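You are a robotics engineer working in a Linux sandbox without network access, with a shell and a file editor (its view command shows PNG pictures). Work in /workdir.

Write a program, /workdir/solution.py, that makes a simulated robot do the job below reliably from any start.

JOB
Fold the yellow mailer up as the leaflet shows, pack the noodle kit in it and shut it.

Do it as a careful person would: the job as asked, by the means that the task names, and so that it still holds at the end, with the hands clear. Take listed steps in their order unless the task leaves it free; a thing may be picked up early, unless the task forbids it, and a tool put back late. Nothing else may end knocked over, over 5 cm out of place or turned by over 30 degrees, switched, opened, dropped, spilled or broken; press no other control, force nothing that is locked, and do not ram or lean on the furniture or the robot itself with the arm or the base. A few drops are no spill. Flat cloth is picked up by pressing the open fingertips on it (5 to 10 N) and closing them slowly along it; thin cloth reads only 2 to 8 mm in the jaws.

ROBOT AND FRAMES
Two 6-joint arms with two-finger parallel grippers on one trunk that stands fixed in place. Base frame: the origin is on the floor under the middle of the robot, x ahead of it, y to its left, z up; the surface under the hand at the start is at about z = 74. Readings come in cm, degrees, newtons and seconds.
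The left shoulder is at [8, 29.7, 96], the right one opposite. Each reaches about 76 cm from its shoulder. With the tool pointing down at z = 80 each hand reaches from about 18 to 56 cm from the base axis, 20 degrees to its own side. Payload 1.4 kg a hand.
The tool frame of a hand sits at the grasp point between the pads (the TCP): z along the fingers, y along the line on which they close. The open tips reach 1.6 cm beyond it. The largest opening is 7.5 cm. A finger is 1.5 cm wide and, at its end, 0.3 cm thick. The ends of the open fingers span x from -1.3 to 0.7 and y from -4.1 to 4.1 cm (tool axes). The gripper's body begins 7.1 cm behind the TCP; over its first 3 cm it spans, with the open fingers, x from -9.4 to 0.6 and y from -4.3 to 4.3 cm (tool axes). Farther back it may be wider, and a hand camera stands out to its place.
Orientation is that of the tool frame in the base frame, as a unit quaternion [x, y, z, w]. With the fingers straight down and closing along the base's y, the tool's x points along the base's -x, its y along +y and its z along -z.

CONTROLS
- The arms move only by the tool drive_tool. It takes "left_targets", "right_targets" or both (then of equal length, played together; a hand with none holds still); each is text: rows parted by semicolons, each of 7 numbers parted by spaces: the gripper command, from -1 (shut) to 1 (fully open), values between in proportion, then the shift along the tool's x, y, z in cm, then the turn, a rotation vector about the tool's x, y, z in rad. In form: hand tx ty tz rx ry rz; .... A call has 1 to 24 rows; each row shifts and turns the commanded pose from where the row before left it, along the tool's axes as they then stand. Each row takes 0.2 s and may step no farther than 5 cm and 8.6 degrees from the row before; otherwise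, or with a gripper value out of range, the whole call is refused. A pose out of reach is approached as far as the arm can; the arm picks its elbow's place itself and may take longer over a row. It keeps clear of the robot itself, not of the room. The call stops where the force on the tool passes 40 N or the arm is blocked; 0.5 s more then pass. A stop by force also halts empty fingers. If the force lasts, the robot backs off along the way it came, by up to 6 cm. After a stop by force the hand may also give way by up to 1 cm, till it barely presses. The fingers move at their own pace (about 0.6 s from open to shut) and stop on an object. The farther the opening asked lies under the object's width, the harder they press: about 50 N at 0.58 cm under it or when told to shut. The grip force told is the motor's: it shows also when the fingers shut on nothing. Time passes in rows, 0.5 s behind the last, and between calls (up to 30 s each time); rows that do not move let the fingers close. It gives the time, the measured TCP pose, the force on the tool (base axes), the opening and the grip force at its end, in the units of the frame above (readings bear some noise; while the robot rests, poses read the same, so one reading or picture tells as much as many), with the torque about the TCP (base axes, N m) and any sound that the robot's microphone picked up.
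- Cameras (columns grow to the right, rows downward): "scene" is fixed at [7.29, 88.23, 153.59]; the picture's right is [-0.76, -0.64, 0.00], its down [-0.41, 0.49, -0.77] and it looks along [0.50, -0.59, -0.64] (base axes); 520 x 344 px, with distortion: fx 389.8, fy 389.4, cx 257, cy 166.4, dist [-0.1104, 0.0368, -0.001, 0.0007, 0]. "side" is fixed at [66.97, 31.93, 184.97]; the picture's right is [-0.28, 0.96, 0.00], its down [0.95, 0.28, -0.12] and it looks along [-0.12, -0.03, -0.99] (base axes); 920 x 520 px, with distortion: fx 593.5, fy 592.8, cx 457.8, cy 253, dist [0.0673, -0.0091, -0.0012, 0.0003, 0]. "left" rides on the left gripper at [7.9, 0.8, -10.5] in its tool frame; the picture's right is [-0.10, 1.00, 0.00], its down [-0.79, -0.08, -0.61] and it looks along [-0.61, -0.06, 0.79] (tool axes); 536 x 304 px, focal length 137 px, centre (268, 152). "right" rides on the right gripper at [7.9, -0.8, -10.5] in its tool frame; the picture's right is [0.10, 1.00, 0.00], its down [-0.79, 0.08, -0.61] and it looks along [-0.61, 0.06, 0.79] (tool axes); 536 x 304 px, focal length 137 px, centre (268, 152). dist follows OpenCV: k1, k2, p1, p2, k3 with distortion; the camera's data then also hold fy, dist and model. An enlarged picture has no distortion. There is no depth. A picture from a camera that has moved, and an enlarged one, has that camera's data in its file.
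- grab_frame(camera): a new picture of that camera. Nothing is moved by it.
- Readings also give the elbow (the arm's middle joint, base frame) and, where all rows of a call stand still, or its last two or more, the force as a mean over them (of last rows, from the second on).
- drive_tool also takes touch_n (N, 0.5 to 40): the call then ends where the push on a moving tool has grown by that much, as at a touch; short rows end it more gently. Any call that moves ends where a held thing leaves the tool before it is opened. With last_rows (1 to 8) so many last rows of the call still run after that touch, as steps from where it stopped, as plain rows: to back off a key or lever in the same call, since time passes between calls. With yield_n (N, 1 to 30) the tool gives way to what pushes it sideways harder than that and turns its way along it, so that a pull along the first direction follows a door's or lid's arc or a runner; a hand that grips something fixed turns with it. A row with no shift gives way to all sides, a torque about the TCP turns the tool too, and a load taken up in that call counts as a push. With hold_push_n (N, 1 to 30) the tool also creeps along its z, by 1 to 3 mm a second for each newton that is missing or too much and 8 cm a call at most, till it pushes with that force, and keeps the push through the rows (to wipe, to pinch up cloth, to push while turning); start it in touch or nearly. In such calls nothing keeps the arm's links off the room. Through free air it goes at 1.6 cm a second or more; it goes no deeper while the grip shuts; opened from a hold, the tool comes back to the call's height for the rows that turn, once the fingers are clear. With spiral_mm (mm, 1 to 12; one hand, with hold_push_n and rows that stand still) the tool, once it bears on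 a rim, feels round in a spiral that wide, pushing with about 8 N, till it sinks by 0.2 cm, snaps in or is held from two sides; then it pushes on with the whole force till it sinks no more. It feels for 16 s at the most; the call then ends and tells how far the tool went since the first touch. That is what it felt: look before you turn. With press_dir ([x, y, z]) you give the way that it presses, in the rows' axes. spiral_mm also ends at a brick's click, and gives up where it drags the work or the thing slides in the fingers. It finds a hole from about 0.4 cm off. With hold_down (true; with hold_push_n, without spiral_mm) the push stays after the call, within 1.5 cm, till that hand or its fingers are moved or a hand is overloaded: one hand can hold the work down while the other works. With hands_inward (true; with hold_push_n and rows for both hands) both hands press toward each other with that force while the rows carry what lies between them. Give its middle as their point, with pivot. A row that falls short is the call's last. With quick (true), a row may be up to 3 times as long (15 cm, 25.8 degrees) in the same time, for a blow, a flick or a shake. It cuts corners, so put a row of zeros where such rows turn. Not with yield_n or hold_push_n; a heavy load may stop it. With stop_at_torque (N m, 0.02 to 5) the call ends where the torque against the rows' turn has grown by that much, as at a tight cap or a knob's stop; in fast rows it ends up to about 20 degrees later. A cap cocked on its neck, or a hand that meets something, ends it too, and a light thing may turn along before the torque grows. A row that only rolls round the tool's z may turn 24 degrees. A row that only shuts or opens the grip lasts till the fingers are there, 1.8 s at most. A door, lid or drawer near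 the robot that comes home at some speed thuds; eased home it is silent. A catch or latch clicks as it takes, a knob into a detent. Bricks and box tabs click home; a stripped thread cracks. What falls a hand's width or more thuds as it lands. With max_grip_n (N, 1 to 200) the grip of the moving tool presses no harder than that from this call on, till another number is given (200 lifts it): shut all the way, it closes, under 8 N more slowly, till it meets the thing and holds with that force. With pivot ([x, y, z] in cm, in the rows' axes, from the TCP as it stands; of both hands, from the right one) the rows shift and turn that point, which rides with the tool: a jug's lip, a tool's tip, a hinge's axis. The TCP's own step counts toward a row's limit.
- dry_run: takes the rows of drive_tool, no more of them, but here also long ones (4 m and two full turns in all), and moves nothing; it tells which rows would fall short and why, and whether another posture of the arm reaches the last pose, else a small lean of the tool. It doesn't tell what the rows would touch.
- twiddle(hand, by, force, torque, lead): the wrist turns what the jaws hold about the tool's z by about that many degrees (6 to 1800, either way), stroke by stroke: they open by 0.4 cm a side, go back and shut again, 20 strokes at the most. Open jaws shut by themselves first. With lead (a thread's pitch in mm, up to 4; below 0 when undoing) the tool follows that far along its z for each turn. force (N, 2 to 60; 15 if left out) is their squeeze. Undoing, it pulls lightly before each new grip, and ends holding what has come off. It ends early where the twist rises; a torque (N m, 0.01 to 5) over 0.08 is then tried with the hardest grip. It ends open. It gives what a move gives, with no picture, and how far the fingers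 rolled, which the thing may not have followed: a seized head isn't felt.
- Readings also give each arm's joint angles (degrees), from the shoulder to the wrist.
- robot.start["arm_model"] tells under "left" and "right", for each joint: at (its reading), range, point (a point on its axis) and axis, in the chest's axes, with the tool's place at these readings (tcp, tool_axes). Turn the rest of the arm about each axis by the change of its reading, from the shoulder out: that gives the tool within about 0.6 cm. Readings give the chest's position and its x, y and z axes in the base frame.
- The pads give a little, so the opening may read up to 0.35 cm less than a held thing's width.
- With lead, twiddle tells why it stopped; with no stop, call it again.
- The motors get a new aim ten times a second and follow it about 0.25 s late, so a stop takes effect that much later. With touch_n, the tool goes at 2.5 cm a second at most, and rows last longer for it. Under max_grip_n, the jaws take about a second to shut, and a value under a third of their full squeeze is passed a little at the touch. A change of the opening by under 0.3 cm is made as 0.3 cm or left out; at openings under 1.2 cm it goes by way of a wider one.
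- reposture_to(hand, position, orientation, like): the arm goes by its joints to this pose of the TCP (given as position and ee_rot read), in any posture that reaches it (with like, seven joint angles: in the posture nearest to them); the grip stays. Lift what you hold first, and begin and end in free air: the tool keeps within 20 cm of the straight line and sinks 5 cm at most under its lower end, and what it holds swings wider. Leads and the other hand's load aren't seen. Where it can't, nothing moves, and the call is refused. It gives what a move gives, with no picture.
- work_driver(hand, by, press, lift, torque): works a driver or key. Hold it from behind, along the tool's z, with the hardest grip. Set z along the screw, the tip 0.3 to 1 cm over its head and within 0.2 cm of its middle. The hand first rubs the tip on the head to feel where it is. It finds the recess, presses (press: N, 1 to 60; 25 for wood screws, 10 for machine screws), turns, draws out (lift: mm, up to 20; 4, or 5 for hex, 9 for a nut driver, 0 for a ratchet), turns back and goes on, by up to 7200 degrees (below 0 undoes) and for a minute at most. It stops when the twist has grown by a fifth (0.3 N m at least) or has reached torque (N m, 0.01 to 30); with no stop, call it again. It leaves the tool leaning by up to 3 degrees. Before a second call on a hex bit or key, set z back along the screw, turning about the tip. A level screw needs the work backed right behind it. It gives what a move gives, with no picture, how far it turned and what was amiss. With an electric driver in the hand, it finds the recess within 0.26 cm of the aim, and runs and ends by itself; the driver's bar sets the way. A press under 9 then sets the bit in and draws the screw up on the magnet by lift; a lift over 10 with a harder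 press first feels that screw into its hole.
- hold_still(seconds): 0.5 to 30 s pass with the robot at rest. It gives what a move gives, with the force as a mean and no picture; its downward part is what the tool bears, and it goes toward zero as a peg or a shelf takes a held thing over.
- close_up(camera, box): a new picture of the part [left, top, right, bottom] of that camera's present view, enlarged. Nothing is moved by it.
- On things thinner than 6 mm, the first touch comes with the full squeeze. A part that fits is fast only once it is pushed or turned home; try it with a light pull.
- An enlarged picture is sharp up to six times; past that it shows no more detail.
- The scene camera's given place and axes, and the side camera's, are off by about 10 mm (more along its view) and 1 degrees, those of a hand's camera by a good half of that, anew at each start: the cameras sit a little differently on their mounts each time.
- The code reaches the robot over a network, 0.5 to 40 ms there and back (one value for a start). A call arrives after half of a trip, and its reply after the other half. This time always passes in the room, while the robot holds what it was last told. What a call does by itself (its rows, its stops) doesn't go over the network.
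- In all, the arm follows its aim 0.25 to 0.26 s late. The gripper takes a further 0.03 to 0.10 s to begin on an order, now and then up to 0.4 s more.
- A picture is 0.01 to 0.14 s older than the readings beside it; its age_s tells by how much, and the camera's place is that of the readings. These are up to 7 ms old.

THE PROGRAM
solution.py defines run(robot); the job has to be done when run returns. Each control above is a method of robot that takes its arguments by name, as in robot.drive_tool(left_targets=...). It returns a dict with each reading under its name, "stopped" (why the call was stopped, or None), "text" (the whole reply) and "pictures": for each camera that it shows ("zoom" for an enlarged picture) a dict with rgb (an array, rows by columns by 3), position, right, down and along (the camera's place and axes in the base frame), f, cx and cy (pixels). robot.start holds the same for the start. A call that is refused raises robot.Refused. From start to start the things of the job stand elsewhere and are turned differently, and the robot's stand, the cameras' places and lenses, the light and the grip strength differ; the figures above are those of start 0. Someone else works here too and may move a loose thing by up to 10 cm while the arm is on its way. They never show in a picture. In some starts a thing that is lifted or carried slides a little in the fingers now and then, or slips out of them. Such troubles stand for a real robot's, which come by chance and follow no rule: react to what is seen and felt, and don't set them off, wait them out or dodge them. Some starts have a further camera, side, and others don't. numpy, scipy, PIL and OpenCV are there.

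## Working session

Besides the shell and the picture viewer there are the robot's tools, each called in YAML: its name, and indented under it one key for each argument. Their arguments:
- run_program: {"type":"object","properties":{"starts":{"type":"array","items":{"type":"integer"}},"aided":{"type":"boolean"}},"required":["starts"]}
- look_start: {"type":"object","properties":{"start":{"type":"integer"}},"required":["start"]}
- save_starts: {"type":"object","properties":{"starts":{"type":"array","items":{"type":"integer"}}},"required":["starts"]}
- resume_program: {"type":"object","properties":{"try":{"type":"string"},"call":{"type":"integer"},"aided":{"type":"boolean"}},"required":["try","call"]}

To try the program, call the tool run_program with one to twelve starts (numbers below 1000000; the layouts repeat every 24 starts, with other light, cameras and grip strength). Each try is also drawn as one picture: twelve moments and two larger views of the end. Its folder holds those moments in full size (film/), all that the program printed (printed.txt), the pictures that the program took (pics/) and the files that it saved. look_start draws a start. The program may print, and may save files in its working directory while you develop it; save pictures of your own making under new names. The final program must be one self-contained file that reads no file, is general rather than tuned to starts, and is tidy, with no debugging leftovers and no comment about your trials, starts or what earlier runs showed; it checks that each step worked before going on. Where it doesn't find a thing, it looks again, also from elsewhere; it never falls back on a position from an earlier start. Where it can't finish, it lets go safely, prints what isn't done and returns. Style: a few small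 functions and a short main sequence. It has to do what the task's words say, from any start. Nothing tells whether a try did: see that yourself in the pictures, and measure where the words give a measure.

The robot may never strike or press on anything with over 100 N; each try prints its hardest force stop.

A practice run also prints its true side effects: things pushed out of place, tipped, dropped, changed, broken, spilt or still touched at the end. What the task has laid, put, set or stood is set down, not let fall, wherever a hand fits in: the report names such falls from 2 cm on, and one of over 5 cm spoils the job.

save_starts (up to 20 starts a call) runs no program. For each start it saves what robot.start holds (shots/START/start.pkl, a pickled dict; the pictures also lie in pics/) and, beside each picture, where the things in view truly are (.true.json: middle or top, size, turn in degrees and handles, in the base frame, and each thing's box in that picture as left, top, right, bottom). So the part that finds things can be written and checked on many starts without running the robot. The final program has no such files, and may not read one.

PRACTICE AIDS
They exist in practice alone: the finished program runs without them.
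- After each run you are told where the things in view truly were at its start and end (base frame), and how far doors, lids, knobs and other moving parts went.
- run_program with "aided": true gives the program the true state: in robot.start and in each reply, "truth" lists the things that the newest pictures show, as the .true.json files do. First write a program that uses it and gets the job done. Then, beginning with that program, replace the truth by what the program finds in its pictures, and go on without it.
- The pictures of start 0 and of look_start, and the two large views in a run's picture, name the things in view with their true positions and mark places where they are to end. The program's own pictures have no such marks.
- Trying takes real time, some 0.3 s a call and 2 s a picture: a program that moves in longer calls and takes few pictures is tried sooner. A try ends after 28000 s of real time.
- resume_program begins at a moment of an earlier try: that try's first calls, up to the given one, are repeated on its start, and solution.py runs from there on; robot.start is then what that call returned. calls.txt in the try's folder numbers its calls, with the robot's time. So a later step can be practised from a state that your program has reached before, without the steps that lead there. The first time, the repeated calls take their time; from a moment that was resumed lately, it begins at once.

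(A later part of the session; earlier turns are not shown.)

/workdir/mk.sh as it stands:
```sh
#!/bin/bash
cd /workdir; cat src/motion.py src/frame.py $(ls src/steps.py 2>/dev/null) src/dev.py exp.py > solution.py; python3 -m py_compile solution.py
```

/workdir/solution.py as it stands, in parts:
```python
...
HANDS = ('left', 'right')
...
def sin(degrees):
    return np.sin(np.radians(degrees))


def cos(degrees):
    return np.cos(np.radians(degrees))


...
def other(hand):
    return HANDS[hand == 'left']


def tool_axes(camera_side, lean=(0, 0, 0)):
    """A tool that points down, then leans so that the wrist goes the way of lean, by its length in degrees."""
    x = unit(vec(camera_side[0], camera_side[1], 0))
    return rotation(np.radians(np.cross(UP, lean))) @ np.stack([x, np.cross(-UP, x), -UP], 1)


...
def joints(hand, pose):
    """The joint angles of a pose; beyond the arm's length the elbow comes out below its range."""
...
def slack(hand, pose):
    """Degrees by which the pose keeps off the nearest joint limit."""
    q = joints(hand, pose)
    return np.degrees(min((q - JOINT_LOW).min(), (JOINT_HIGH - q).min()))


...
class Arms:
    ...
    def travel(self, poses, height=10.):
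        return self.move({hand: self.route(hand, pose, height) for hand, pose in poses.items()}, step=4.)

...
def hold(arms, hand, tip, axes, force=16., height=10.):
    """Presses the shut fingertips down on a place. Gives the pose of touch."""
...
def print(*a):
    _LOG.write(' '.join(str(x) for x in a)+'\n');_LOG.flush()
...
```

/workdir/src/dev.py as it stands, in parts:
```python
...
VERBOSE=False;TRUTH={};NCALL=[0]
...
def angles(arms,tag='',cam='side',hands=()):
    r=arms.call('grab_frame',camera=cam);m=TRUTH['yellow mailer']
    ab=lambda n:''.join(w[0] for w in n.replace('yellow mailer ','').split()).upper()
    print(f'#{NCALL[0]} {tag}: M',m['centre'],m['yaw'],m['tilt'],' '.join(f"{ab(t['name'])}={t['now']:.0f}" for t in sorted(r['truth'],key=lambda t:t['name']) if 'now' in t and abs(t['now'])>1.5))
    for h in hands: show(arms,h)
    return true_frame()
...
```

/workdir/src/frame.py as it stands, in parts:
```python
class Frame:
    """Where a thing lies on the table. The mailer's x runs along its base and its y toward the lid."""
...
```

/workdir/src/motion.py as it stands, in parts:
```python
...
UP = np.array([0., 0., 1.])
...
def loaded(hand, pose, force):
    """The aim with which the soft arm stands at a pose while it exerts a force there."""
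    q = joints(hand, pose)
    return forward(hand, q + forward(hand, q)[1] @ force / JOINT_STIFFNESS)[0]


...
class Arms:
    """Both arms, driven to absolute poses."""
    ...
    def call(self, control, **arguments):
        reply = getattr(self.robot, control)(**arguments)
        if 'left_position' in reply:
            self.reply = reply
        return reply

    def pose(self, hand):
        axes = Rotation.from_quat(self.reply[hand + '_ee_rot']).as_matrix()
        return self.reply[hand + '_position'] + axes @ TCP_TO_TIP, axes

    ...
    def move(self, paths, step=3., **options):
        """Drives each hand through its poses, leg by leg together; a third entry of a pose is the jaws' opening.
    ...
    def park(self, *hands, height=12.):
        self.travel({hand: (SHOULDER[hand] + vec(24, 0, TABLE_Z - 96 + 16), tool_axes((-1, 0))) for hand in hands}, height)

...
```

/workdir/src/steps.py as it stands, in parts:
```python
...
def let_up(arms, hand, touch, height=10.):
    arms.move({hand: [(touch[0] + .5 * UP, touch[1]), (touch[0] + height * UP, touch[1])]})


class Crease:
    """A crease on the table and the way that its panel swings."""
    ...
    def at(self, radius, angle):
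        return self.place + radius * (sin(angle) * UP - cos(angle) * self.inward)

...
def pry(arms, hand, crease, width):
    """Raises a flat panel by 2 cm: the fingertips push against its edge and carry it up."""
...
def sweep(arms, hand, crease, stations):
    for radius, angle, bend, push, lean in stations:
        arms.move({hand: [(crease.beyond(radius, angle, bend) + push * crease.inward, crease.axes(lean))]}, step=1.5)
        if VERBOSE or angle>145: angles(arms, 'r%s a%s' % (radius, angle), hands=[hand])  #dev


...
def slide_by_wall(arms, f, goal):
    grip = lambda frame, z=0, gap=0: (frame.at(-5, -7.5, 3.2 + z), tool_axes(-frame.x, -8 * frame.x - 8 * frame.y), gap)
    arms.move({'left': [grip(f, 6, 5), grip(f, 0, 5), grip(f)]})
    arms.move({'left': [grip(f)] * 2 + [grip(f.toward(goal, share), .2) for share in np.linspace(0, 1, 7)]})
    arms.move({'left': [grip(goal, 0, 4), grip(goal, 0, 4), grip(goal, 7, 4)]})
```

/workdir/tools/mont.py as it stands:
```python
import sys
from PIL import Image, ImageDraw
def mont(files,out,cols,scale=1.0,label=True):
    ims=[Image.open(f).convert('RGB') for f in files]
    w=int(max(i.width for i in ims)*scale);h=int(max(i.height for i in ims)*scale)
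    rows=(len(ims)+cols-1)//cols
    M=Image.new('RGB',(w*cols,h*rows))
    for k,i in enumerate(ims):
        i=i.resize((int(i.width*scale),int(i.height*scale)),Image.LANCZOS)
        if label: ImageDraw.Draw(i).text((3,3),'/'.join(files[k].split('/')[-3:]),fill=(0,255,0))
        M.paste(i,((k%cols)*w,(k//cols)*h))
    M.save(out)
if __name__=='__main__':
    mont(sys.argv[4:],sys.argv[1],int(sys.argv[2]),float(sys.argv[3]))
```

```bash
cd /workdir; cat src/frame.py src/steps.py src/dev.py exp.py; cat tools/last.sh; ls tools runs
```

```text
class Frame:
    """Where a thing lies on the table. The mailer's x runs along its base and its y toward the lid."""

    def __init__(self, x, y, yaw):
        self.place, self.yaw, self.axes = vec(x, y, TABLE_Z), yaw, turn(UP, yaw)
        self.x, self.y = self.axes[:, 0], self.axes[:, 1]

    def at(self, x, y, z=0.):
        return self.place + self.axes @ vec(x, y, z)

    def local(self, point):
        return (point - self.place) @ self.axes

    def toward(self, goal, share):
        return Frame(*(self.place + share * (goal.place - self.place))[:2], self.yaw + share * wrap(goal.yaw - self.yaw))


def hold(arms, hand, tip, axes, force=16., height=10.):
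    """Presses the shut fingertips down on a place. Gives the pose of touch."""
    arms.gap[hand] = 0
    arms.travel({hand: (tip + 2 * UP, axes)}, height)
    touch = arms.feel_down({hand: (tip + UP, axes)})[hand]
    arms.move({hand: [loaded(hand, touch, -force * UP)]}, step=1)
    return touch


def let_up(arms, hand, touch, height=10.):
    arms.move({hand: [(touch[0] + .5 * UP, touch[1]), (touch[0] + height * UP, touch[1])]})


class Crease:
    """A crease on the table and the way that its panel swings."""

    def __init__(self, place, inward):
        self.place, self.inward = place, inward
        self.along = np.cross(UP, inward)
        self.along *= -np.sign(self.along[0])

    def at(self, radius, angle):
        return self.place + radius * (sin(angle) * UP - cos(angle) * self.inward)

    def beyond(self, radius, angle, bend):
        """A place on the panel that follows the wall, which is bent against the wall."""
        return self.at(min(radius, WALL), angle) + self.at(max(0, radius - WALL), angle + bend) - self.place

    def axes(self, lean, tilt=15):
        """A tool whose jaws close across the crease and that leans outward and a little toward the robot."""
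        return tool_axes(self.along, -lean * self.inward) @ turn((0, 1, 0), -tilt)


WALL = 6.2


PRIES = [(0, 3, -3, 3.2), (0, 8, 0, 3.6), (0, -3, -7, 3.2), (15, 10, -2, 3.6), (0, 3, 2, 4.2)]


def pry(arms, hand, crease, width):
    """Raises a flat panel by 2 cm: the fingertips push against its edge and carry it up."""
    along, inward = crease.along, crease.inward
    for twist, tilt, lean, push in PRIES:
        axes = tool_axes(along * cos(twist) + inward * sin(twist), tilt * along - lean * inward)
        outside = crease.at(width + 1.8, 0)
        arms.gap[hand] = 0
        arms.travel({hand: (outside + 2 * UP, axes)}, 4)
        crease.place[2] = outside[2] = arms.feel_down({hand: (outside + UP, axes)})[hand][0][2]
        arc = lambda heights: [(crease.at(width, np.degrees(np.arcsin(h / width))) + push * inward, axes) for h in heights]
        arms.move({hand: [(outside - .6 * UP, axes)] + arc([-.6])}, step=.7)
        show(arms, hand, 'pre')  #dev
        arms.move({hand: arc(np.r_[np.arange(-.4, 1.1, .18), 1.4, 2])})
        angles(arms, 'pried', hands=[hand])  #dev
        tip = arms.pose(hand)[0]
        if (arms.aim[hand][0] - tip) @ inward > 1:
            crease.place += (tip - crease.at(np.sqrt(width ** 2 - 4), 0)) @ inward * inward
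            return
    raise Trouble('a flat panel would not come up')


def sweep(arms, hand, crease, stations):
    for radius, angle, bend, push, lean in stations:
        arms.move({hand: [(crease.beyond(radius, angle, bend) + push * crease.inward, crease.axes(lean))]}, step=1.5)
        if VERBOSE or angle>145: angles(arms, 'r%s a%s' % (radius, angle), hands=[hand])  #dev


def fold_back_wall(arms, f):
    touch = hold(arms, 'right', f.at(3, -3.2), tool_axes(-f.x, -47 * f.y), 20)
    crease = Crease(f.at(0, 6.6), -f.y)
    pry(arms, 'left', crease, 24.7)
    sweep(arms, 'left', crease, [(24.7, 5, 10, 1.8, 10), (24.7, 7, 18, 1.6, 35), (24.7, 9, 30, 1.5, 62), (22, 10, 32, 0, 68),
                                 (18, 14, 32, 0, 70), (12, 24, 30, 0, 72), (6, 48, 0, 0, 72), (4.7, 70, 0, 0, 70),
                                 (4.7, 90, 0, 0, 65), (4.7, 120, 0, 0, 40), (4.7, 140, 0, 0, 20), (4.7, 153, 0, 0, 10)])
    arms.move({'left': [(crease.at(4.7, a), crease.axes(min(65, 170 - a))) for a in range(140, 59, -20)]
               + [(crease.at(16, 35), crease.axes(60))]}, step=1.5)
    angles(arms, 'free', hands=['left'])  #dev
    return touch


def fold_front_wall(arms, f, held):
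    over, down = tool_axes(-f.x, -45 * f.x), tool_axes(-f.x, -25 * f.x)
    arms.move({'left': [(f.at(-5, 22, 28), over), (f.at(-5, 1.5, 28), over), (f.at(-5, 1.5, 10), down)]}, step=4)
    touch = hold(arms, 'left', f.at(-2.5, 1.5), down, 16, 2)
    let_up(arms, 'right', held, 6)
    angles(arms, 'handed over', hands=HANDS)  #dev
    crease = Crease(f.at(3, -6.6), f.y)
    pry(arms, 'right', crease, 6.2)
    sweep(arms, 'right', crease, [(6.2, 32, 0, 2, 5), (6.2, 46, 0, 1.8, 18), (6.1, 58, 0, 1.4, 32), (4.9, 85, 0, 0, 40),
                                  (4.7, 110, 0, 0, 40), (4.7, 135, 0, 0, 40), (4.7, 153, 0, 0, 40)])
    arms.move({'right': [(crease.at(4.7, a), crease.axes(40)) for a in range(140, 59, -20)]
               + [(crease.at(12, 40), crease.axes(30))]}, step=1.5)
    angles(arms, 'free', hands=['right'])  #dev
    arms.park('right')
    let_up(arms, 'left', touch, 9)


def slide_by_wall(arms, f, goal):
    grip = lambda frame, z=0, gap=0: (frame.at(-5, -7.5, 3.2 + z), tool_axes(-frame.x, -8 * frame.x - 8 * frame.y), gap)
    arms.move({'left': [grip(f, 6, 5), grip(f, 0, 5), grip(f)]})
    arms.move({'left': [grip(f)] * 2 + [grip(f.toward(goal, share), .2) for share in np.linspace(0, 1, 7)]})
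    arms.move({'left': [grip(goal, 0, 4), grip(goal, 0, 4), grip(goal, 7, 4)]})
np.set_printoptions(precision=2,suppress=True,linewidth=200)
import pickle
_LOG=open('log.txt','w')
def print(*a):
    _LOG.write(' '.join(str(x) for x in a)+'\n');_LOG.flush()
VERBOSE=False;TRUTH={};NCALL=[0]
_call=Arms.call
def _note(r):
    for t in r.get('truth',[]) or []: TRUTH[t['name'].replace('yellow mailer ','')]=t
def _dcall(self,control,**k):
    r=_call(self,control,**k);NCALL[0]+=1;_note(r)
    extra=[l for l in r['text'].split('\n') if not l.startswith(('stops so','stopped in','time','left_','right_','chest','left joints','right joints'))]
    if control not in('grab_frame','close_up') and (extra or r['stopped']): print('  !#%d'%NCALL[0],r['stopped'] or '',*extra)
    return r
Arms.call=_dcall
def true_frame():
    m=TRUTH['yellow mailer'];return Frame(m['centre'][0],m['centre'][1],m['yaw'])
def angles(arms,tag='',cam='side',hands=()):
    r=arms.call('grab_frame',camera=cam);m=TRUTH['yellow mailer']
    ab=lambda n:''.join(w[0] for w in n.replace('yellow mailer ','').split()).upper()
    print(f'#{NCALL[0]} {tag}: M',m['centre'],m['yaw'],m['tilt'],' '.join(f"{ab(t['name'])}={t['now']:.0f}" for t in sorted(r['truth'],key=lambda t:t['name']) if 'now' in t and abs(t['now'])>1.5))
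    for h in hands: show(arms,h)
    return true_frame()
def show(arms,h,tag=''):
    f=true_frame();p=arms.pose(h)[0]
    print('     ',tag,h[0],'tip',f.local(p),'aim',f.local(arms.aim[h][0]),'F',f.axes.T@arms.force(h),'w',arms.width(h))
_move=Arms.move
def _dmove(self,paths,*a,**k):
    for h,p in paths.items():
        s=[slack(h,x) for x in p];i=int(np.argmin(s))
        if s[i]<4: print('  !slack',h,i,round(s[i]),np.degrees(joints(h,p[i])).round())
    return _move(self,paths,*a,**k)
Arms.move=_dmove
def run(robot):
    global VERBOSE
    arms=Arms(robot);f=angles(arms,'start');arms.park("left");VERBOSE=True
    held=fold_back_wall(arms,f);f=angles(arms,'back');VERBOSE=True
    fold_front_wall(arms,f,held);f=angles(arms,'front')
    arms.call('grab_frame',camera='scene')
    slide_by_wall(arms,f,Frame(41,2,-90));f=angles(arms,'slid')
    arms.call('grab_frame',camera='scene')
#!/bin/bash
# usage: last.sh cols scale
cd /workdir; D=$(ls -d runs/* | tail -1); echo $D; cat $(find $D -name log.txt) | cut -c1-${W:-190}; tail -5 $D/printed.txt
rm -f v/a.png; python3 tools/mont.py 2>/dev/null v/a.png ${1:-4} ${2:-.8} $(ls $D/pics/*.png | grep -v 000_ | grep "${G:-png}")
runs:
002_start0
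003_start0
004_start0
005_start10
006_start10
007_start10
008_start10
009_start10
010_start10
011_start1
012_start10
013_start10
014_start10
015_start10
016_start10
017_start10
018_start10
019_start10
020_start10
021_start10
022_start10
023_start10
024_start10
025_start10
026_start10
027_start10
028_start10
029_start10
030_start10
031_start10
032_start10
033_start10
034_start10
035_start10
036_start10
037_start10

tools:
geo.py
kin.py
last.sh
lay.py
lib0.py
lib1.py
mont.py
rect.py
top.py
```

```bash
cd /workdir; cat runs/037_start10/calls.txt | tail -40 | cut -c1-160; cat $(find runs/037_start10 -name log.txt) | cut -c1-200 | tail -50; ls start0 start0/pics v
```

```text
103 100.4 s drive_tool
104 101.7 s drive_tool
105 103.2 s drive_tool
106 103.3 s grab_frame
107 105.8 s drive_tool
108 106.5 s drive_tool
109 107.3 s drive_tool
110 108.0 s drive_tool
111 108.7 s drive_tool
112 109.5 s drive_tool
113 110.2 s drive_tool
114 110.9 s drive_tool
115 113.2 s drive_tool
116 116.0 s drive_tool
117 116.0 s grab_frame
118 117.2 s drive_tool
119 117.2 s grab_frame
120 118.2 s drive_tool
121 118.2 s grab_frame
122 119.3 s drive_tool
123 119.3 s grab_frame
124 120.3 s drive_tool
125 120.3 s grab_frame
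126 121.3 s drive_tool
127 121.3 s grab_frame
128 122.3 s drive_tool
129 122.3 s grab_frame
130 123.0 s drive_tool
131 123.1 s grab_frame
132 126.6 s drive_tool
133 126.6 s grab_frame
134 129.4 s drive_tool
135 130.9 s drive_tool
136 131.0 s grab_frame
137 131.0 s grab_frame
138 133.9 s drive_tool
139 137.6 s drive_tool
140 139.3 s drive_tool
141 139.3 s grab_frame
142 139.4 s grab_frame
       l tip [ 0.17 30.71  5.07] aim [-0.02 28.51  5.21] F [0.53 6.79 0.3 ] w 0.0
#23 r24.7 a7: M [39.8, -0.1, 74.1] -10.0 0 L=21 TF=12
       l tip [-0.1  29.78  7.69] aim [-0.03 27.68  8.46] F [-2.82  6.2   2.4 ] w 0.0
#25 r24.7 a9: M [39.8, -0.1, 74.1] -10.0 0 BW=16 L=23 TF=6
       l tip [-0.14 25.58 12.24] aim [-0.03 25.36 12.5 ] F [-1.56 -2.1   0.7 ] w 0.0
#27 r22 a10: M [39.8, -0.1, 74.1] -10.0 0 BW=17 L=22 TF=5
       l tip [-0.15 24.48 11.35] aim [-0.03 24.21 11.53] F [-1.53  0.03  0.7 ] w 0.0
#29 r18 a14: M [39.8, -0.1, 74.1] -10.0 0 BW=12 L=35 TF=2
       l tip [-0.09 20.7   9.67] aim [-0.03 20.57  9.87] F [ 1.03  2.21 -1.4 ] w 0.0
#31 r12 a24: M [39.8, -0.1, 74.1] -10.0 0 BW=18 L=39 TF=2
       l tip [-0.01 15.77  6.86] aim [-0.03 15.43  7.1 ] F [ 0.72  3.38 -1.5 ] w 0.0
#33 r6 a48: M [39.8, -0.1, 74.1] -10.0 0 BW=42 L=15
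       l tip [ 0.21 10.8   4.45] aim [-0.03 10.38  4.34] F [-0.35  2.58 -0.7 ] w 0.0
#35 r4.7 a70: M [39.8, -0.1, 74.1] -10.0 0 BW=56 L=16
       l tip [0.17 8.55 3.89] aim [-0.03  7.97  4.3 ] F [ 1.05  3.84 -1.8 ] w 0.0
#37 r4.7 a90: M [39.8, -0.1, 74.1] -10.0 0 BW=83 L=16
       l tip [0.18 6.89 4.13] aim [-0.03  6.36  4.58] F [ 2.32  3.56 -0.8 ] w 0.0
#39 r4.7 a120: M [39.8, -0.1, 74.1] -10.0 0 BW=122 L=16
       l tip [0.14 4.46 3.63] aim [-0.03  4.01  3.95] F [-0.46  3.17 -0.2 ] w 0.0
#41 r4.7 a140: M [39.8, -0.1, 74.1] -10.0 0 BW=136 L=13
       l tip [0.24 3.42 3.01] aim [-0.03  2.76  2.91] F [-1.09  2.75  2.6 ] w 0.0
#43 r4.7 a153: M [39.8, -0.1, 74.1] -10.0 0 BW=141 LBE=-5 L=6 RBE=-5
       l tip [0.14 3.02 2.53] aim [-0.03  2.17  2.02] F [-1.33  2.91 10.6 ] w 0.0
#45 free: M [39.8, -0.1, 74.1] -10.0 0 BW=72 L=17
       l tip [ 0.11 19.31  9.14] aim [-0.03 19.47  9.06] F [-1.18 -0.82  0.1 ] w 0.0
#46 back: M [39.8, -0.1, 74.1] -10.0 0 BW=72 L=17
#54 handed over: M [39.8, -0.1, 74.1] -10.0 0 BW=72 L=17
       l tip [-2.83  1.68  0.68] aim [-4.99  2.71 -0.94] F [-0.65 -0.32 21.7 ] w 0.0
       r tip [ 2.81 -3.21  6.92] aim [ 2.97 -3.    6.75] F [ 0.82  0.55 -0.9 ] w 0.0
      pre r tip [  2.6  -11.97  -0.2 ] aim [ 3.   -9.57 -0.75] F [ 0.43 -5.91  5.7 ] w 0.0
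#65 pried: M [39.8, -0.1, 74.1] -10.0 0 BW=72 FW=18 L=17
       r tip [  2.66 -11.49   1.8 ] aim [ 3.   -9.27  1.85] F [ 0.6  -4.56 -2.  ] w 0.0
#67 r6.2 a32: M [39.8, -0.1, 74.1] -10.0 0 BW=72 FW=3 L=17
       r tip [ 3.05 -9.14  3.21] aim [ 3.   -8.88  3.14] F [ 0.65  0.93 -0.4 ] w 0.0
#69 r6.2 a46: M [39.8, -0.1, 74.1] -10.0 0 BW=72 FW=3 L=17
       r tip [ 3.07 -8.3   4.41] aim [ 3.   -8.12  4.31] F [ 1.35  1.56 -0.3 ] w 0.0
#71 r6.1 a58: M [39.8, -0.1, 74.1] -10.0 0 BW=72 FW=3 L=17
       r tip [ 3.03 -7.59  5.02] aim [ 3.   -7.45  5.03] F [ 1.62  0.59 -0.4 ] w 0.0
#73 r4.9 a85: M [39.8, -0.1, 74.1] -10.0 0 BW=72 FW=3 L=17
       r tip [ 3.21 -6.25  4.96] aim [ 3.   -6.05  4.74] F [-0.22  0.67  0.1 ] w 0.0
#75 r4.7 a110: M [39.8, -0.1, 74.1] -10.0 0 BW=72 FW=3 L=17
       r tip [ 2.84 -4.28  4.5 ] aim [ 3.   -4.01  4.27] F [-0.81 -0.04 -0.3 ] w 0.0
#77 r4.7 a135: M [39.8, -0.1, 74.1] -10.0 0 BW=72 FW=3 L=17
       r tip [ 2.86 -2.5   3.26] aim [ 3.   -2.29  3.18] F [-0.2  -1.15  0.1 ] w 0.0
#79 r4.7 a153: M [39.8, -0.1, 74.1] -10.0 0 BW=72 FW=3 L=17
       r tip [ 2.94 -1.63  2.06] aim [ 3.   -1.43  1.99] F [-1.29 -1.34  0.9 ] w 0.0
#81 free: M [39.8, -0.1, 74.1] -10.0 0 BW=72 FW=3 L=17
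       r tip [  2.96 -14.86   7.62] aim [  3.   -14.81   7.57] F [-0.03 -0.41  0.  ] w 0.0
#84 front: M [39.8, -0.1, 74.1] -10.0 0 BW=72 FW=3 L=17
#89 slid: M [39.9, 1.2, 74.1] -17.0 0 BW=54 FW=3 L=15
start0:
pics

start0/pics:
000_left.json
000_left.png
000_right.json
000_right.png
000_scene.json
000_scene.png
000_side.json
000_side.png

v:
a.png
b.png
c.png
d.png
e.png
rect.png
```

View /workdir/start0/pics/000_side.png

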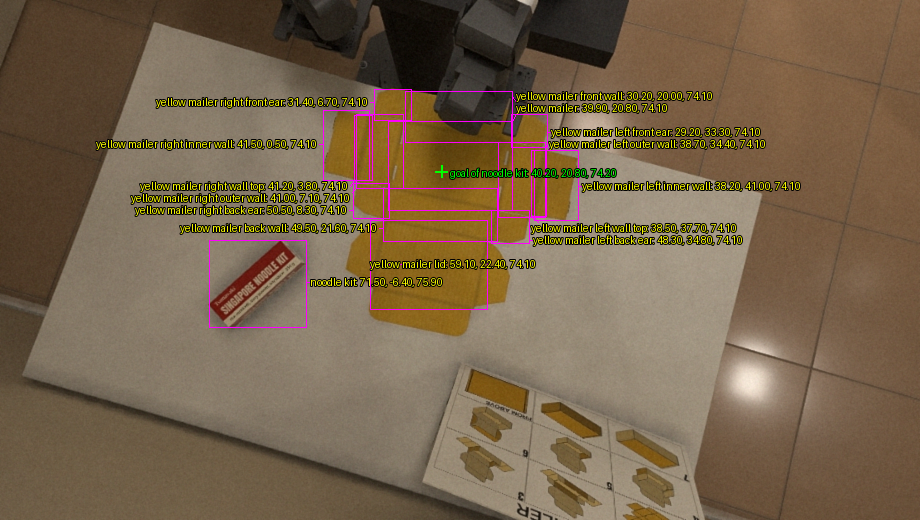

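View /workdir/start0/pics/000_scene.png

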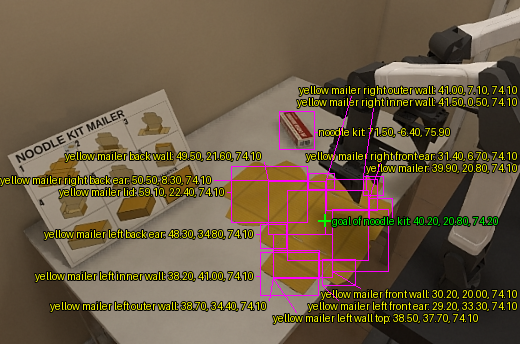

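```bash
cd /workdir; cat > exp.py <<'E'
def run(robot):
    global VERBOSE
    arms=Arms(robot);f=angles(arms,'start');VERBOSE=True
    p=arms.pose('left');arms.move({'left':[loaded('left',(f.at(-2.5,1.5,p[0][2]-74),p[1]),-14*UP)]})
    crease = Crease(f.at(3, -6.6), f.y)
    pry(arms, 'right', crease, 6.2)
    axes=arms.aim['right'][1]
    for a,push in ((26,3),(34,3),(42,2.8),(50,2.6),(58,2.4)):
        arms.move({'right':[(crease.at(6.2,a)+push*crease.inward,axes)]},step=.5);angles(arms,'a%d'%a,hands=['right'])
    sweep(arms, 'right', crease, [(4.7, 100, 0, 0, 20), (4.7, 120, 0, 0, 40), (4.7, 135, 0, 0, 40), (4.7, 153, 0, 0, 40)])
    arms.move({'right': [(crease.at(4.7, a), crease.axes(40)) for a in range(140, 59, -20)]
               + [(crease.at(12, 40), crease.axes(30))]}, step=1.5)
    angles(arms, 'free', hands=['right'])  #dev
    arms.park('right')
    let_up(arms, 'left', arms.pose('left'), 9);f=angles(arms,'front')
    arms.call('grab_frame',camera='scene')
    slide_by_wall(arms,f,Frame(41,2,-90));f=angles(arms,'slid')
    arms.call('grab_frame',camera='scene')
E
./mk.sh
```

```text
(no output)
```

resume_program:
  try: "runs/037_start10"
  call: 106
  aided: true

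```text
start 10: the program ran to its end; ended at 144 s after 41 calls; force stops 1, the hardest at 40 N; side effects: none; picture: runs/038_start10/film.png
truly, at the start (base frame, cm): yellow mailer middle [37.1, 2.7, 74.1], turned -106.0 degrees; noodle kit middle [67.0, -23.2, 75.9], turned 130.0 degrees; yellow mailer inside top [37.5, 2.6, 74.2], turned -106.0 degrees; yellow mailer right inner wall middle [31.6, -16.9, 74.1], turned to 0.0 degrees (shut 90.0, open 0.0); yellow mailer right wall top middle [32.5, -13.7, 74.1], turned to 0.0 degrees (shut 90.0, open 0.0); yellow mailer right back ear middle [42.7, -12.7, 74.1], turned to 0.0 degrees (shut 90.0, open 0.0); yellow mailer right outer wall middle [33.4, -10.5, 74.1], turned to 0.0 degrees (shut 90.0, open 0.0); yellow mailer left front ear middle [31.5, 18.1, 74.1], turned to -0.0 degrees (shut 90.0, open 0.0); yellow mailer front wall middle [27.8, 5.3, 74.1], turned to 0.0 degrees (shut 90.0, open 0.0); yellow mailer left outer wall middle [40.8, 15.9, 74.1], turned to 0.0 degrees (shut 90.0, open 0.0); yellow mailer left wall top middle [41.7, 19.1, 74.1], turned to 0.0 degrees (shut 90.0, open 0.0); yellow mailer right lid wing middle [52.6, -14.3, 74.1], turned to 0.0 degrees (shut 90.0, open 0.0); yellow mailer left inner wall middle [42.6, 22.3, 74.1], turned to 0.0 degrees (shut 90.0, open 0.0); yellow mailer right front ear middle [24.3, -7.5, 74.1], turned to -0.0 degrees (shut 90.0, open 0.0); yellow mailer left back ear middle [49.9, 12.9, 74.1], turned to 0.0 degrees (shut 90.0, open 0.0); yellow mailer back wall middle [46.4, 0.1, 74.1], turned to -0.0 degrees (shut 90.0, open 0.0)
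truly, at the end (base frame, cm): yellow mailer middle [40.4, 6.4, 74.1], turned 8.0 degrees; noodle kit middle [67.0, -23.2, 75.9], turned 130.0 degrees; yellow mailer inside top [40.4, 6.8, 74.2], turned 8.0 degrees; yellow mailer lid middle [38.8, 18.4, 85.4], turned to 15.1 degrees (shut 90.0, open 0.0); yellow mailer left lid wing middle [26.8, 16.8, 85.7], turned to 0.4 degrees (shut 90.0, open 0.0); yellow mailer back wall middle [39.3, 14.6, 76.7], turned to 56.5 degrees (shut 90.0, open 0.0); yellow mailer left back ear middle [26.2, 12.8, 76.5], turned to -0.8 degrees (shut 90.0, open 0.0); yellow mailer left outer wall middle [26.9, 4.6, 74.1], turned to 0.2 degrees (shut 90.0, open 0.0); yellow mailer tuck flap middle [38.5, 21.2, 94.2], turned to 0.5 degrees (shut 90.0, open 0.0); yellow mailer front wall middle [41.7, -2.8, 75.6], turned to 28.5 degrees (shut 90.0, open 0.0); yellow mailer left wall top middle [23.6, 4.1, 74.1], turned to -0.1 degrees (shut 90.0, open 0.0); yellow mailer left front ear middle [28.5, -4.5, 75.5], turned to -0.0 degrees (shut 90.0, open 0.0); yellow mailer left inner wall middle [20.3, 3.7, 74.1], turned to -0.2 degrees (shut 90.0, open 0.0); yellow mailer right lid wing middle [50.8, 20.0, 85.7], turned to 0.4 degrees (shut 90.0, open 0.0); yellow mailer right back ear middle [52.5, 16.3, 76.5], turned to -0.8 degrees (shut 90.0, open 0.0); yellow mailer right outer wall middle [54.0, 8.2, 74.1], turned to 0.1 degrees (shut 90.0, open 0.0)
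truly, parts that move: yellow mailer right inner wall turns from 90 (shut) to 0 (open) degrees: 0 at the start, 0 to 0 on the way, 0 at the end; yellow mailer right wall top turns from 90 (shut) to 0 (open) degrees: 0 at the start, 0 to 0 on the way, -0 at the end; yellow mailer right back ear turns from 90 (shut) to 0 (open) degrees: 0 at the start, -4.6 to 0.3 on the way, -0.8 at the end; yellow mailer right outer wall turns from 90 (shut) to 0 (open) degrees: 0 at the start, 0 to 0.3 on the way, 0.1 at the end; yellow mailer left front ear turns from 90 (shut) to 0 (open) degrees: -0 at the start, -0 to 0.1 on the way, -0 at the end; yellow mailer front wall turns from 90 (shut) to 0 (open) degrees: 0 at the start, 0 to 62.9 on the way, 28.5 at the end; yellow mailer left outer wall turns from 90 (shut) to 0 (open) degrees: 0 at the start, 0 to 0.3 on the way, 0.2 at the end; yellow mailer left wall top turns from 90 (shut) to 0 (open) degrees: 0 at the start, -0.1 to 0.4 on the way, -0.1 at the end
```

```bash
cd /workdir; G=scene tools/last.sh 2 1
```

```text
runs/038_start10
#1 start: M [39.8, -0.1, 74.1] -10.0 0 BW=72 L=17
      pre r tip [  2.72 -12.43  -0.22] aim [ 3.   -9.57 -0.72] F [ 1.05 -6.52  6.6 ] w 0.0
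#12 pried: M [39.8, -0.1, 74.1] -10.0 0 BW=72 FW=17 L=17
       r tip [  2.7  -11.53   1.75] aim [ 3.   -9.27  1.88] F [ 1.95 -4.12 -1.9 ] w 0.0
#14 a26: M [39.8, -0.1, 74.1] -10.0 0 BW=72 FW=30 L=17
       r tip [  2.6  -10.92   2.85] aim [ 3.   -8.23  2.6 ] F [-0.93 -7.98  2.  ] w 0.0
#16 a34: M [39.8, -0.1, 74.1] -10.0 0 BW=72 FW=37 L=17
       r tip [  2.62 -10.48   3.55] aim [ 3.   -7.8   3.35] F [-0.73 -6.22  1.7 ] w 0.0
#18 a42: M [39.8, -0.1, 74.1] -10.0 0 BW=72 FW=44 L=17
       r tip [ 2.62 -9.98  4.17] aim [ 3.   -7.47  4.03] F [-1.47 -6.66  2.1 ] w 0.0
#20 a50: M [39.8, -0.1, 74.1] -10.0 0 BW=72 FW=54 L=17
       r tip [ 2.61 -9.24  4.86] aim [ 3.   -7.05  4.63] F [-1.84 -5.71  2.8 ] w 0.0
#22 a58: M [39.8, -0.1, 74.1] -10.0 0 BW=72 FW=63 L=17
       r tip [ 2.59 -8.42  5.41] aim [ 3.   -6.55  5.14] F [-2.12 -5.25  1.9 ] w 0.0
  !#23 stopped in row 4 (left hand): the force on the tool passed its limit at 40 N (the readings are from after the stop); the commanded pose is now the measured one
#24 r4.7 a100: M [40.1, 1.5, 74.1] -8.0 0 BW=69 FW=26 L=17
       r tip [  2.22 -12.77   3.34] aim [  2.22 -12.77   3.34] F [-0.84 -1.94 -0.2 ] w 0.0
#26 r4.7 a120: M [40.4, 6.2, 74.1] 6.0 0 BW=66 FW=28 L=16
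       r tip [  1.64 -11.24   3.44] aim [  0.72 -10.21   3.95] F [-1.04 -8.94  5.1 ] w 0.0
#28 r4.7 a135: M [40.4, 6.4, 74.1] 8.0 0 BW=66 FW=39 L=16
       r tip [ 0.91 -9.62  2.89] aim [ 0.63 -9.5   3.21] F [-0.87 -2.6   1.4 ] w 0.0
#30 r4.7 a153: M [40.4, 6.5, 74.1] 8.0 0 BW=66 FW=45 L=16
       r tip [ 1.19 -8.72  1.94] aim [ 0.89 -8.78  2.02] F [-0.37 -4.09  2.8 ] w 0.0
#32 free: M [40.4, 6.4, 74.1] 8.0 0 BW=66 FW=28 L=16
       r tip [ -2.94 -20.79   7.56] aim [ -3.24 -21.41   7.6 ] F [ 0.38 -0.15 -0.7 ] w 0.0
#35 front: M [40.5, 6.3, 74.1] 8.0 0 BW=66 FW=28 L=16
#40 slid: M [40.4, 6.4, 74.1] 8.0 0 BW=56 FW=28 L=15
```

```bash
cd /workdir; python3 - <<'E'
s=open('src/steps.py').read()
s=s.replace('''            crease.place += (tip - crease.at(np.sqrt(width ** 2 - 4), 0)) @ inward * inward
            return
''','''            crease.place += (tip - crease.at(np.sqrt(width ** 2 - 4), 0)) @ inward * inward
            return axes
''')
open('src/steps.py','w').write(s)
E
cat > exp.py <<'E'
def run(robot):
    global VERBOSE
    arms=Arms(robot);f=angles(arms,'start');VERBOSE=True
    p=arms.pose('left');arms.move({'left':[loaded('left',(f.at(-2.5,1.5,p[0][2]-74),p[1]),-14*UP)]})
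    crease = Crease(f.at(3, -6.6), f.y)
    axes=pry(arms, 'right', crease, 6.2)
    arms.move({'right':[(crease.at(6.2,a)+push*crease.inward,axes) for a,push in ((26,2.6),(34,2.4),(42,2.4),(50,2.3),(58,2.2))]},step=.5);angles(arms,'a',hands=['right'])
    arms.move({'right':[(crease.at(6.2,58)-1.5*crease.inward,axes),(crease.at(10,35),axes),(crease.at(9,7),crease.axes(62))]},step=2);angles(arms,'rel',hands=['right'])
    sweep(arms, 'right', crease, [(5,14,0,0,62),(4.7,45,0,0,62),(4.7, 90, 0, 0, 55), (4.7, 120, 0, 0, 45), (4.7, 135, 0, 0, 40), (4.7, 153, 0, 0, 40)])
    arms.move({'right': [(crease.at(4.7, a), crease.axes(40)) for a in range(140, 59, -20)]
               + [(crease.at(12, 40), crease.axes(30))]}, step=1.5)
    angles(arms, 'free', hands=['right'])  #dev
    arms.park('right')
    let_up(arms, 'left', arms.pose('left'), 9);f=angles(arms,'front')
    arms.call('grab_frame',camera='scene')
    slide_by_wall(arms,f,Frame(41,2,-90));f=angles(arms,'slid')
    arms.call('grab_frame',camera='scene')
E
./mk.sh
```

```text
(no output)
```

resume_program:
  try: "runs/037_start10"
  call: 106
  aided: true

```text
start 10: the program ran to its end; ended at 146 s after 39 calls; force stops 1, the hardest at 40 N; side effects: none; picture: runs/039_start10/film.png
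truly, at the start (base frame, cm): yellow mailer middle [37.1, 2.7, 74.1], turned -106.0 degrees; noodle kit middle [67.0, -23.2, 75.9], turned 130.0 degrees; yellow mailer inside top [37.5, 2.6, 74.2], turned -106.0 degrees; yellow mailer right inner wall middle [31.6, -16.9, 74.1], turned to 0.0 degrees (shut 90.0, open 0.0); yellow mailer right wall top middle [32.5, -13.7, 74.1], turned to 0.0 degrees (shut 90.0, open 0.0); yellow mailer right back ear middle [42.7, -12.7, 74.1], turned to 0.0 degrees (shut 90.0, open 0.0); yellow mailer right outer wall middle [33.4, -10.5, 74.1], turned to 0.0 degrees (shut 90.0, open 0.0); yellow mailer left front ear middle [31.5, 18.1, 74.1], turned to -0.0 degrees (shut 90.0, open 0.0); yellow mailer front wall middle [27.8, 5.3, 74.1], turned to 0.0 degrees (shut 90.0, open 0.0); yellow mailer left outer wall middle [40.8, 15.9, 74.1], turned to 0.0 degrees (shut 90.0, open 0.0); yellow mailer left wall top middle [41.7, 19.1, 74.1], turned to 0.0 degrees (shut 90.0, open 0.0); yellow mailer right lid wing middle [52.6, -14.3, 74.1], turned to 0.0 degrees (shut 90.0, open 0.0); yellow mailer left inner wall middle [42.6, 22.3, 74.1], turned to 0.0 degrees (shut 90.0, open 0.0); yellow mailer right front ear middle [24.3, -7.5, 74.1], turned to -0.0 degrees (shut 90.0, open 0.0); yellow mailer left back ear middle [49.9, 12.9, 74.1], turned to 0.0 degrees (shut 90.0, open 0.0); yellow mailer back wall middle [46.4, 0.1, 74.1], turned to -0.0 degrees (shut 90.0, open 0.0)
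truly, at the end (base frame, cm): yellow mailer middle [44.4, 3.4, 74.1], turned -89.0 degrees; noodle kit middle [67.0, -23.2, 75.9], turned 130.0 degrees; yellow mailer inside top [44.8, 3.4, 74.2], turned -89.0 degrees; yellow mailer front wall middle [36.9, 3.2, 77.1], turned to 74.3 degrees (shut 90.0, open 0.0); yellow mailer left front ear middle [36.2, 16.4, 76.8], turned to -9.2 degrees (shut 90.0, open 0.0); yellow mailer left outer wall middle [44.1, 17.1, 74.1], turned to -0.0 degrees (shut 90.0, open 0.0); yellow mailer left wall top middle [44.0, 20.4, 74.1], turned to 0.1 degrees (shut 90.0, open 0.0); yellow mailer lid middle [54.2, 3.6, 86.2], turned to 16.5 degrees (shut 90.0, open 0.0); yellow mailer back wall middle [52.2, 3.5, 77.0], turned to 66.9 degrees (shut 90.0, open 0.0); yellow mailer right front ear middle [36.8, -10.1, 76.8], turned to -9.0 degrees (shut 90.0, open 0.0); yellow mailer left lid wing middle [53.9, 15.7, 86.5], turned to 0.4 degrees (shut 90.0, open 0.0); yellow mailer left back ear middle [51.9, 16.8, 76.8], turned to -0.7 degrees (shut 90.0, open 0.0); yellow mailer left inner wall middle [43.9, 23.7, 74.1], turned to -0.1 degrees (shut 90.0, open 0.0); yellow mailer tuck flap middle [55.2, 3.6, 95.5], turned to 0.5 degrees (shut 90.0, open 0.0); yellow mailer right outer wall middle [44.7, -10.3, 74.1], turned to 0.5 degrees (shut 90.0, open 0.0); yellow mailer right lid wing middle [54.4, -8.5, 86.5], turned to 0.4 degrees (shut 90.0, open 0.0)
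truly, parts that move: yellow mailer right inner wall turns from 90 (shut) to 0 (open) degrees: 0 at the start, 0 to 0 on the way, 0 at the end; yellow mailer right wall top turns from 90 (shut) to 0 (open) degrees: 0 at the start, -0.1 to 0 on the way, -0.1 at the end; yellow mailer right back ear turns from 90 (shut) to 0 (open) degrees: 0 at the start, -0.9 to 0 on the way, -0.7 at the end; yellow mailer right outer wall turns from 90 (shut) to 0 (open) degrees: 0 at the start, 0 to 1 on the way, 0.5 at the end; yellow mailer left front ear turns from 90 (shut) to 0 (open) degrees: -0 at the start, -11.6 to -0 on the way, -9.2 at the end; yellow mailer front wall turns from 90 (shut) to 0 (open) degrees: 0 at the start, 0 to 145.5 on the way, 74.3 at the end; yellow mailer left outer wall turns from 90 (shut) to 0 (open) degrees: 0 at the start, 0 to 0.7 on the way, -0 at the end; yellow mailer left wall top turns from 90 (shut) to 0 (open) degrees: 0 at the start, 0 to 0.3 on the way, 0.1 at the end
```

```bash
cd /workdir; G=scene tools/last.sh 2 1
```

```text
runs/039_start10
#1 start: M [39.8, -0.1, 74.1] -10.0 0 BW=72 L=17
      pre r tip [  2.72 -12.43  -0.22] aim [ 3.   -9.57 -0.72] F [ 1.05 -6.52  6.6 ] w 0.0
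#12 pried: M [39.8, -0.1, 74.1] -10.0 0 BW=72 FW=17 L=17
       r tip [  2.69 -11.52   1.73] aim [ 3.   -9.27  1.88] F [ 1.26 -4.25 -2.1 ] w 0.0
#14 a: M [39.8, -0.1, 74.1] -10.0 0 BW=72 FW=65 L=17
       r tip [ 2.61 -8.26  5.53] aim [ 3.   -6.74  5.14] F [ 1.54 -2.98  3.6 ] w 0.0
#16 rel: M [39.8, -0.1, 74.1] -10.0 0 BW=72 FW=29 L=17
       r tip [  3.17 -14.46   0.99] aim [  3.   -14.58   0.98] F [0.04 0.92 0.7 ] w 0.0
#18 r5 a14: M [39.8, -0.1, 74.1] -10.0 0 BW=72 FW=29 L=17
       r tip [  3.06 -10.27   1.15] aim [  3.   -10.5    1.09] F [-0.98 -0.78  1.  ] w 0.0
#20 r4.7 a45: M [39.8, -0.1, 74.1] -10.0 0 BW=72 FW=43 L=17
       r tip [ 3.14 -9.06  2.87] aim [ 3.   -8.97  3.21] F [ 0.42 -0.64 -1.7 ] w 0.0
#22 r4.7 a90: M [39.8, -0.1, 74.1] -10.0 0 BW=72 FW=92 L=17
       r tip [ 3.24 -6.33  3.75] aim [ 3.   -5.65  4.58] F [-0.77 -4.3  -2.3 ] w 0.0
#24 r4.7 a120: M [39.8, -0.1, 74.1] -10.0 0 BW=72 FW=136 L=17
       r tip [ 3.23 -3.84  3.4 ] aim [ 3.   -3.3   3.95] F [ 1.03 -2.36  0.2 ] w 0.0
#26 r4.7 a135: M [39.8, -0.1, 74.1] -10.0 0 BW=72 FW=146 LFE=-12 L=17 RFE=-12
       r tip [ 3.14 -3.21  2.81] aim [ 3.   -2.33  3.21] F [ -2.   -11.12   9.2 ] w 0.0
  !#27 stopped in row 1 (left hand): the force on the tool passed its limit at 40 N (the readings are from after the stop); the commanded pose is now the measured one
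#28 r4.7 a153: M [40.2, 1.1, 74.1] -7.0 0 BW=69 FW=139 LFE=-9 L=17 RFE=-9
       r tip [ 3.21 -3.75  3.12] aim [ 3.21 -3.75  3.12] F [ 1.34 -0.24  1.9 ] w 0.0
#30 free: M [40.2, 1.1, 74.1] -7.0 0 BW=69 FW=75 LFE=-9 L=17 RFE=-9
       r tip [  1.53 -16.68   7.28] aim [  1.97 -16.22   7.6 ] F [-0.27  0.57 -0.6 ] w 0.0
#33 front: M [40.2, 1.1, 74.1] -7.0 0 BW=69 FW=75 LFE=-9 L=16 RFE=-9
#38 slid: M [44.4, 3.4, 74.1] -89.0 0 BW=67 FW=74 LFE=-9 L=16 RFE=-9
```

View /workdir/v/a.png

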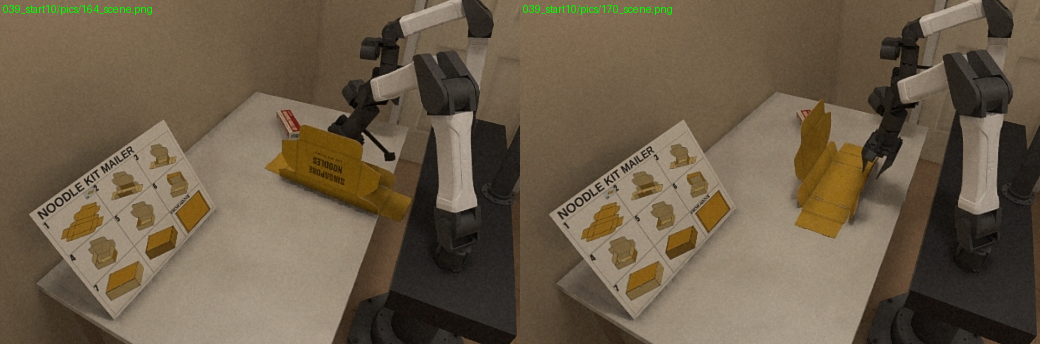

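```bash
cd /workdir; tail -2 runs/039_start10/calls.txt; cat > exp.py <<'E'
SIDE={'left':-1,'right':1}
def hold_base(arms,hand,f,force=12):
    out=SIDE[hand]*f.x
    return hold(arms,hand,f.at(2.5*SIDE[hand],-1.5),tool_axes(-f.y,35*out-12*f.y),force,12)
def fold_ear(arms,hand,f,end,lean=44):
    side=SIDE[hand];out=side*f.x
    axes=tool_axes(-out,lean*out-8*f.y)
    at=lambda r,a,z=3.:(f.at(side*(10.3+r*cos(a)),end*(7.5-r*sin(a)),z),axes)
    arms.gap[hand]=0
    arms.travel({hand:at(11,-18,4)},9)
    arms.move({hand:[at(5.6,-35)]});angles(arms,'pre',hands=[hand],cam='scene')
    for a in (0,40,80,110,130,150):
        arms.move({hand:[at(4.2,a-20),at(4.2,a)]},step=1.5);angles(arms,'ear%d'%a,hands=[hand],cam='scene' if a in(80,150) else 'side')
    arms.move({hand:[at(4.2,130),at(4.5,100),at(5,70),at(7,40),at(11,30,5)]},step=2);angles(arms,'free',hands=[hand])
def run(robot):
    global VERBOSE
    arms=Arms(robot);f=angles(arms,'start');VERBOSE=True
    arms.park('left')
    for hand in ('right','left'):
        touch=hold_base(arms,other(hand),f)
        for end in (-1,1): fold_ear(arms,hand,f,end)
        arms.park(hand)
        let_up(arms,other(hand),touch);arms.park(other(hand))
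    angles(arms,'end');arms.call('grab_frame',camera='scene')
E
./mk.sh; cat > t.py <<'E'
exec(open('solution.py').read().replace("open('log.txt','w')","__import__('sys').stdout"))
f=Frame(42,0,-90)
for hand in HANDS:
  side=SIDE[hand];out=side*f.x
  for end in(-1,1):
    axes=tool_axes(-out,44*out-8*f.y)
    for r,a in((11,-18),(4.2,0),(4.2,150)):
        p=(f.at(side*(10.3+r*cos(a)),end*(7.5-r*sin(a)),3),axes);print(hand,end,r,a,round(slack(hand,p)),np.degrees(joints(hand,p)).round())
E
python3 t.py
```

```text
144 145.7 s grab_frame
145 145.8 s grab_frame
left -1 11 -18 33 [ 16.  33. 142.  11.  44. -72.]
left -1 4.2 0 25 [  1.  34. 140.  -3.  44. -93.]
left -1 4.2 150 5 [ -15.   36.  137.  -16.   40. -113.]
left 1 11 -18 36 [  8.  60.  81.  38.  45. -82.]
left 1 4.2 0 24 [  0.  52.  98.  20.  44. -94.]
left 1 4.2 150 10 [ -11.   48.  107.    5.   41. -108.]
right -1 11 -18 33 [-16.  33. 142.  11. -44.  72.]
right -1 4.2 0 25 [ -1.  34. 140.  -3. -44.  93.]
right -1 4.2 150 5 [ 15.  36. 137. -16. -40. 113.]
right 1 11 -18 36 [ -8.  60.  81.  38. -45.  82.]
right 1 4.2 0 24 [ -0.  52.  98.  20. -44.  94.]
right 1 4.2 150 10 [ 11.  48. 107.   5. -41. 108.]
```

```bash
cd /workdir; sed -i 's/axes=tool_axes(-out,lean\*out-8\*f.y)/axes=tool_axes(-out-.25*f.y,lean*out-5*f.y)/' exp.py; ./mk.sh
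```

```text
(no output)
```

resume_program:
  try: "runs/039_start10"
  call: 145
  aided: true

```text
start 10: the program ran to its end; ended at 233 s after 88 calls; force stops 1, the hardest at 40 N; side effects: none; picture: runs/040_start10/film.png
truly, at the start (base frame, cm): yellow mailer middle [37.1, 2.7, 74.1], turned -106.0 degrees; noodle kit middle [67.0, -23.2, 75.9], turned 130.0 degrees; yellow mailer inside top [37.5, 2.6, 74.2], turned -106.0 degrees; yellow mailer right inner wall middle [31.6, -16.9, 74.1], turned to 0.0 degrees (shut 90.0, open 0.0); yellow mailer right wall top middle [32.5, -13.7, 74.1], turned to 0.0 degrees (shut 90.0, open 0.0); yellow mailer right back ear middle [42.7, -12.7, 74.1], turned to 0.0 degrees (shut 90.0, open 0.0); yellow mailer right outer wall middle [33.4, -10.5, 74.1], turned to 0.0 degrees (shut 90.0, open 0.0); yellow mailer left front ear middle [31.5, 18.1, 74.1], turned to -0.0 degrees (shut 90.0, open 0.0); yellow mailer front wall middle [27.8, 5.3, 74.1], turned to 0.0 degrees (shut 90.0, open 0.0); yellow mailer left outer wall middle [40.8, 15.9, 74.1], turned to 0.0 degrees (shut 90.0, open 0.0); yellow mailer left wall top middle [41.7, 19.1, 74.1], turned to 0.0 degrees (shut 90.0, open 0.0); yellow mailer right lid wing middle [52.6, -14.3, 74.1], turned to 0.0 degrees (shut 90.0, open 0.0); yellow mailer left inner wall middle [42.6, 22.3, 74.1], turned to 0.0 degrees (shut 90.0, open 0.0); yellow mailer right front ear middle [24.3, -7.5, 74.1], turned to -0.0 degrees (shut 90.0, open 0.0); yellow mailer left back ear middle [49.9, 12.9, 74.1], turned to 0.0 degrees (shut 90.0, open 0.0); yellow mailer back wall middle [46.4, 0.1, 74.1], turned to -0.0 degrees (shut 90.0, open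 0.0)
truly, at the end (base frame, cm): yellow mailer middle [44.4, 3.3, 74.1], turned -89.0 degrees; noodle kit middle [67.0, -23.2, 75.9], turned 130.0 degrees; yellow mailer inside top [44.8, 3.3, 74.2], turned -89.0 degrees; yellow mailer left front ear middle [39.1, 14.2, 77.9], turned to 77.6 degrees (shut 90.0, open 0.0); yellow mailer left inner wall middle [43.9, 23.6, 74.1], turned to -0.1 degrees (shut 90.0, open 0.0); yellow mailer left wall top middle [44.0, 20.3, 74.1], turned to 0.1 degrees (shut 90.0, open 0.0); yellow mailer left outer wall middle [44.1, 17.0, 74.1], turned to 0.0 degrees (shut 90.0, open 0.0); yellow mailer right inner wall middle [44.8, -17.0, 74.1], turned to -0.1 degrees (shut 90.0, open 0.0); yellow mailer right front ear middle [39.4, -8.2, 77.9], turned to 68.5 degrees (shut 90.0, open 0.0); yellow mailer right wall top middle [44.8, -13.7, 74.1], turned to -0.1 degrees (shut 90.0, open 0.0); yellow mailer left back ear middle [49.7, 14.4, 78.1], turned to 78.7 degrees (shut 90.0, open 0.0); yellow mailer left lid wing middle [55.5, 15.7, 86.0], turned to 0.3 degrees (shut 90.0, open 0.0); yellow mailer right outer wall middle [44.7, -10.4, 74.1], turned to 0.1 degrees (shut 90.0, open 0.0); yellow mailer front wall middle [36.6, 3.2, 76.9], turned to 67.5 degrees (shut 90.0, open 0.0); yellow mailer right back ear middle [50.4, -8.3, 77.9], turned to 61.6 degrees (shut 90.0, open 0.0); yellow mailer right lid wing middle [56.0, -8.5, 86.0], turned to 0.4 degrees (shut 90.0, open 0.0)
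truly, parts that move: yellow mailer right inner wall turns from 90 (shut) to 0 (open) degrees: 0 at the start, -0.1 to 0 on the way, -0.1 at the end; yellow mailer right wall top turns from 90 (shut) to 0 (open) degrees: 0 at the start, -0.1 to 0 on the way, -0.1 at the end; yellow mailer right back ear turns from 90 (shut) to 0 (open) degrees: 0 at the start, -0.9 to 159.4 on the way, 61.6 at the end; yellow mailer right outer wall turns from 90 (shut) to 0 (open) degrees: 0 at the start, 0 to 1 on the way, 0.1 at the end; yellow mailer left front ear turns from 90 (shut) to 0 (open) degrees: -0 at the start, -11.6 to 154.3 on the way, 77.6 at the end; yellow mailer front wall turns from 90 (shut) to 0 (open) degrees: 0 at the start, 0 to 145.5 on the way, 67.5 at the end; yellow mailer left outer wall turns from 90 (shut) to 0 (open) degrees: 0 at the start, 0 to 0.7 on the way, 0 at the end; yellow mailer left wall top turns from 90 (shut) to 0 (open) degrees: 0 at the start, 0 to 0.3 on the way, 0.1 at the end
```

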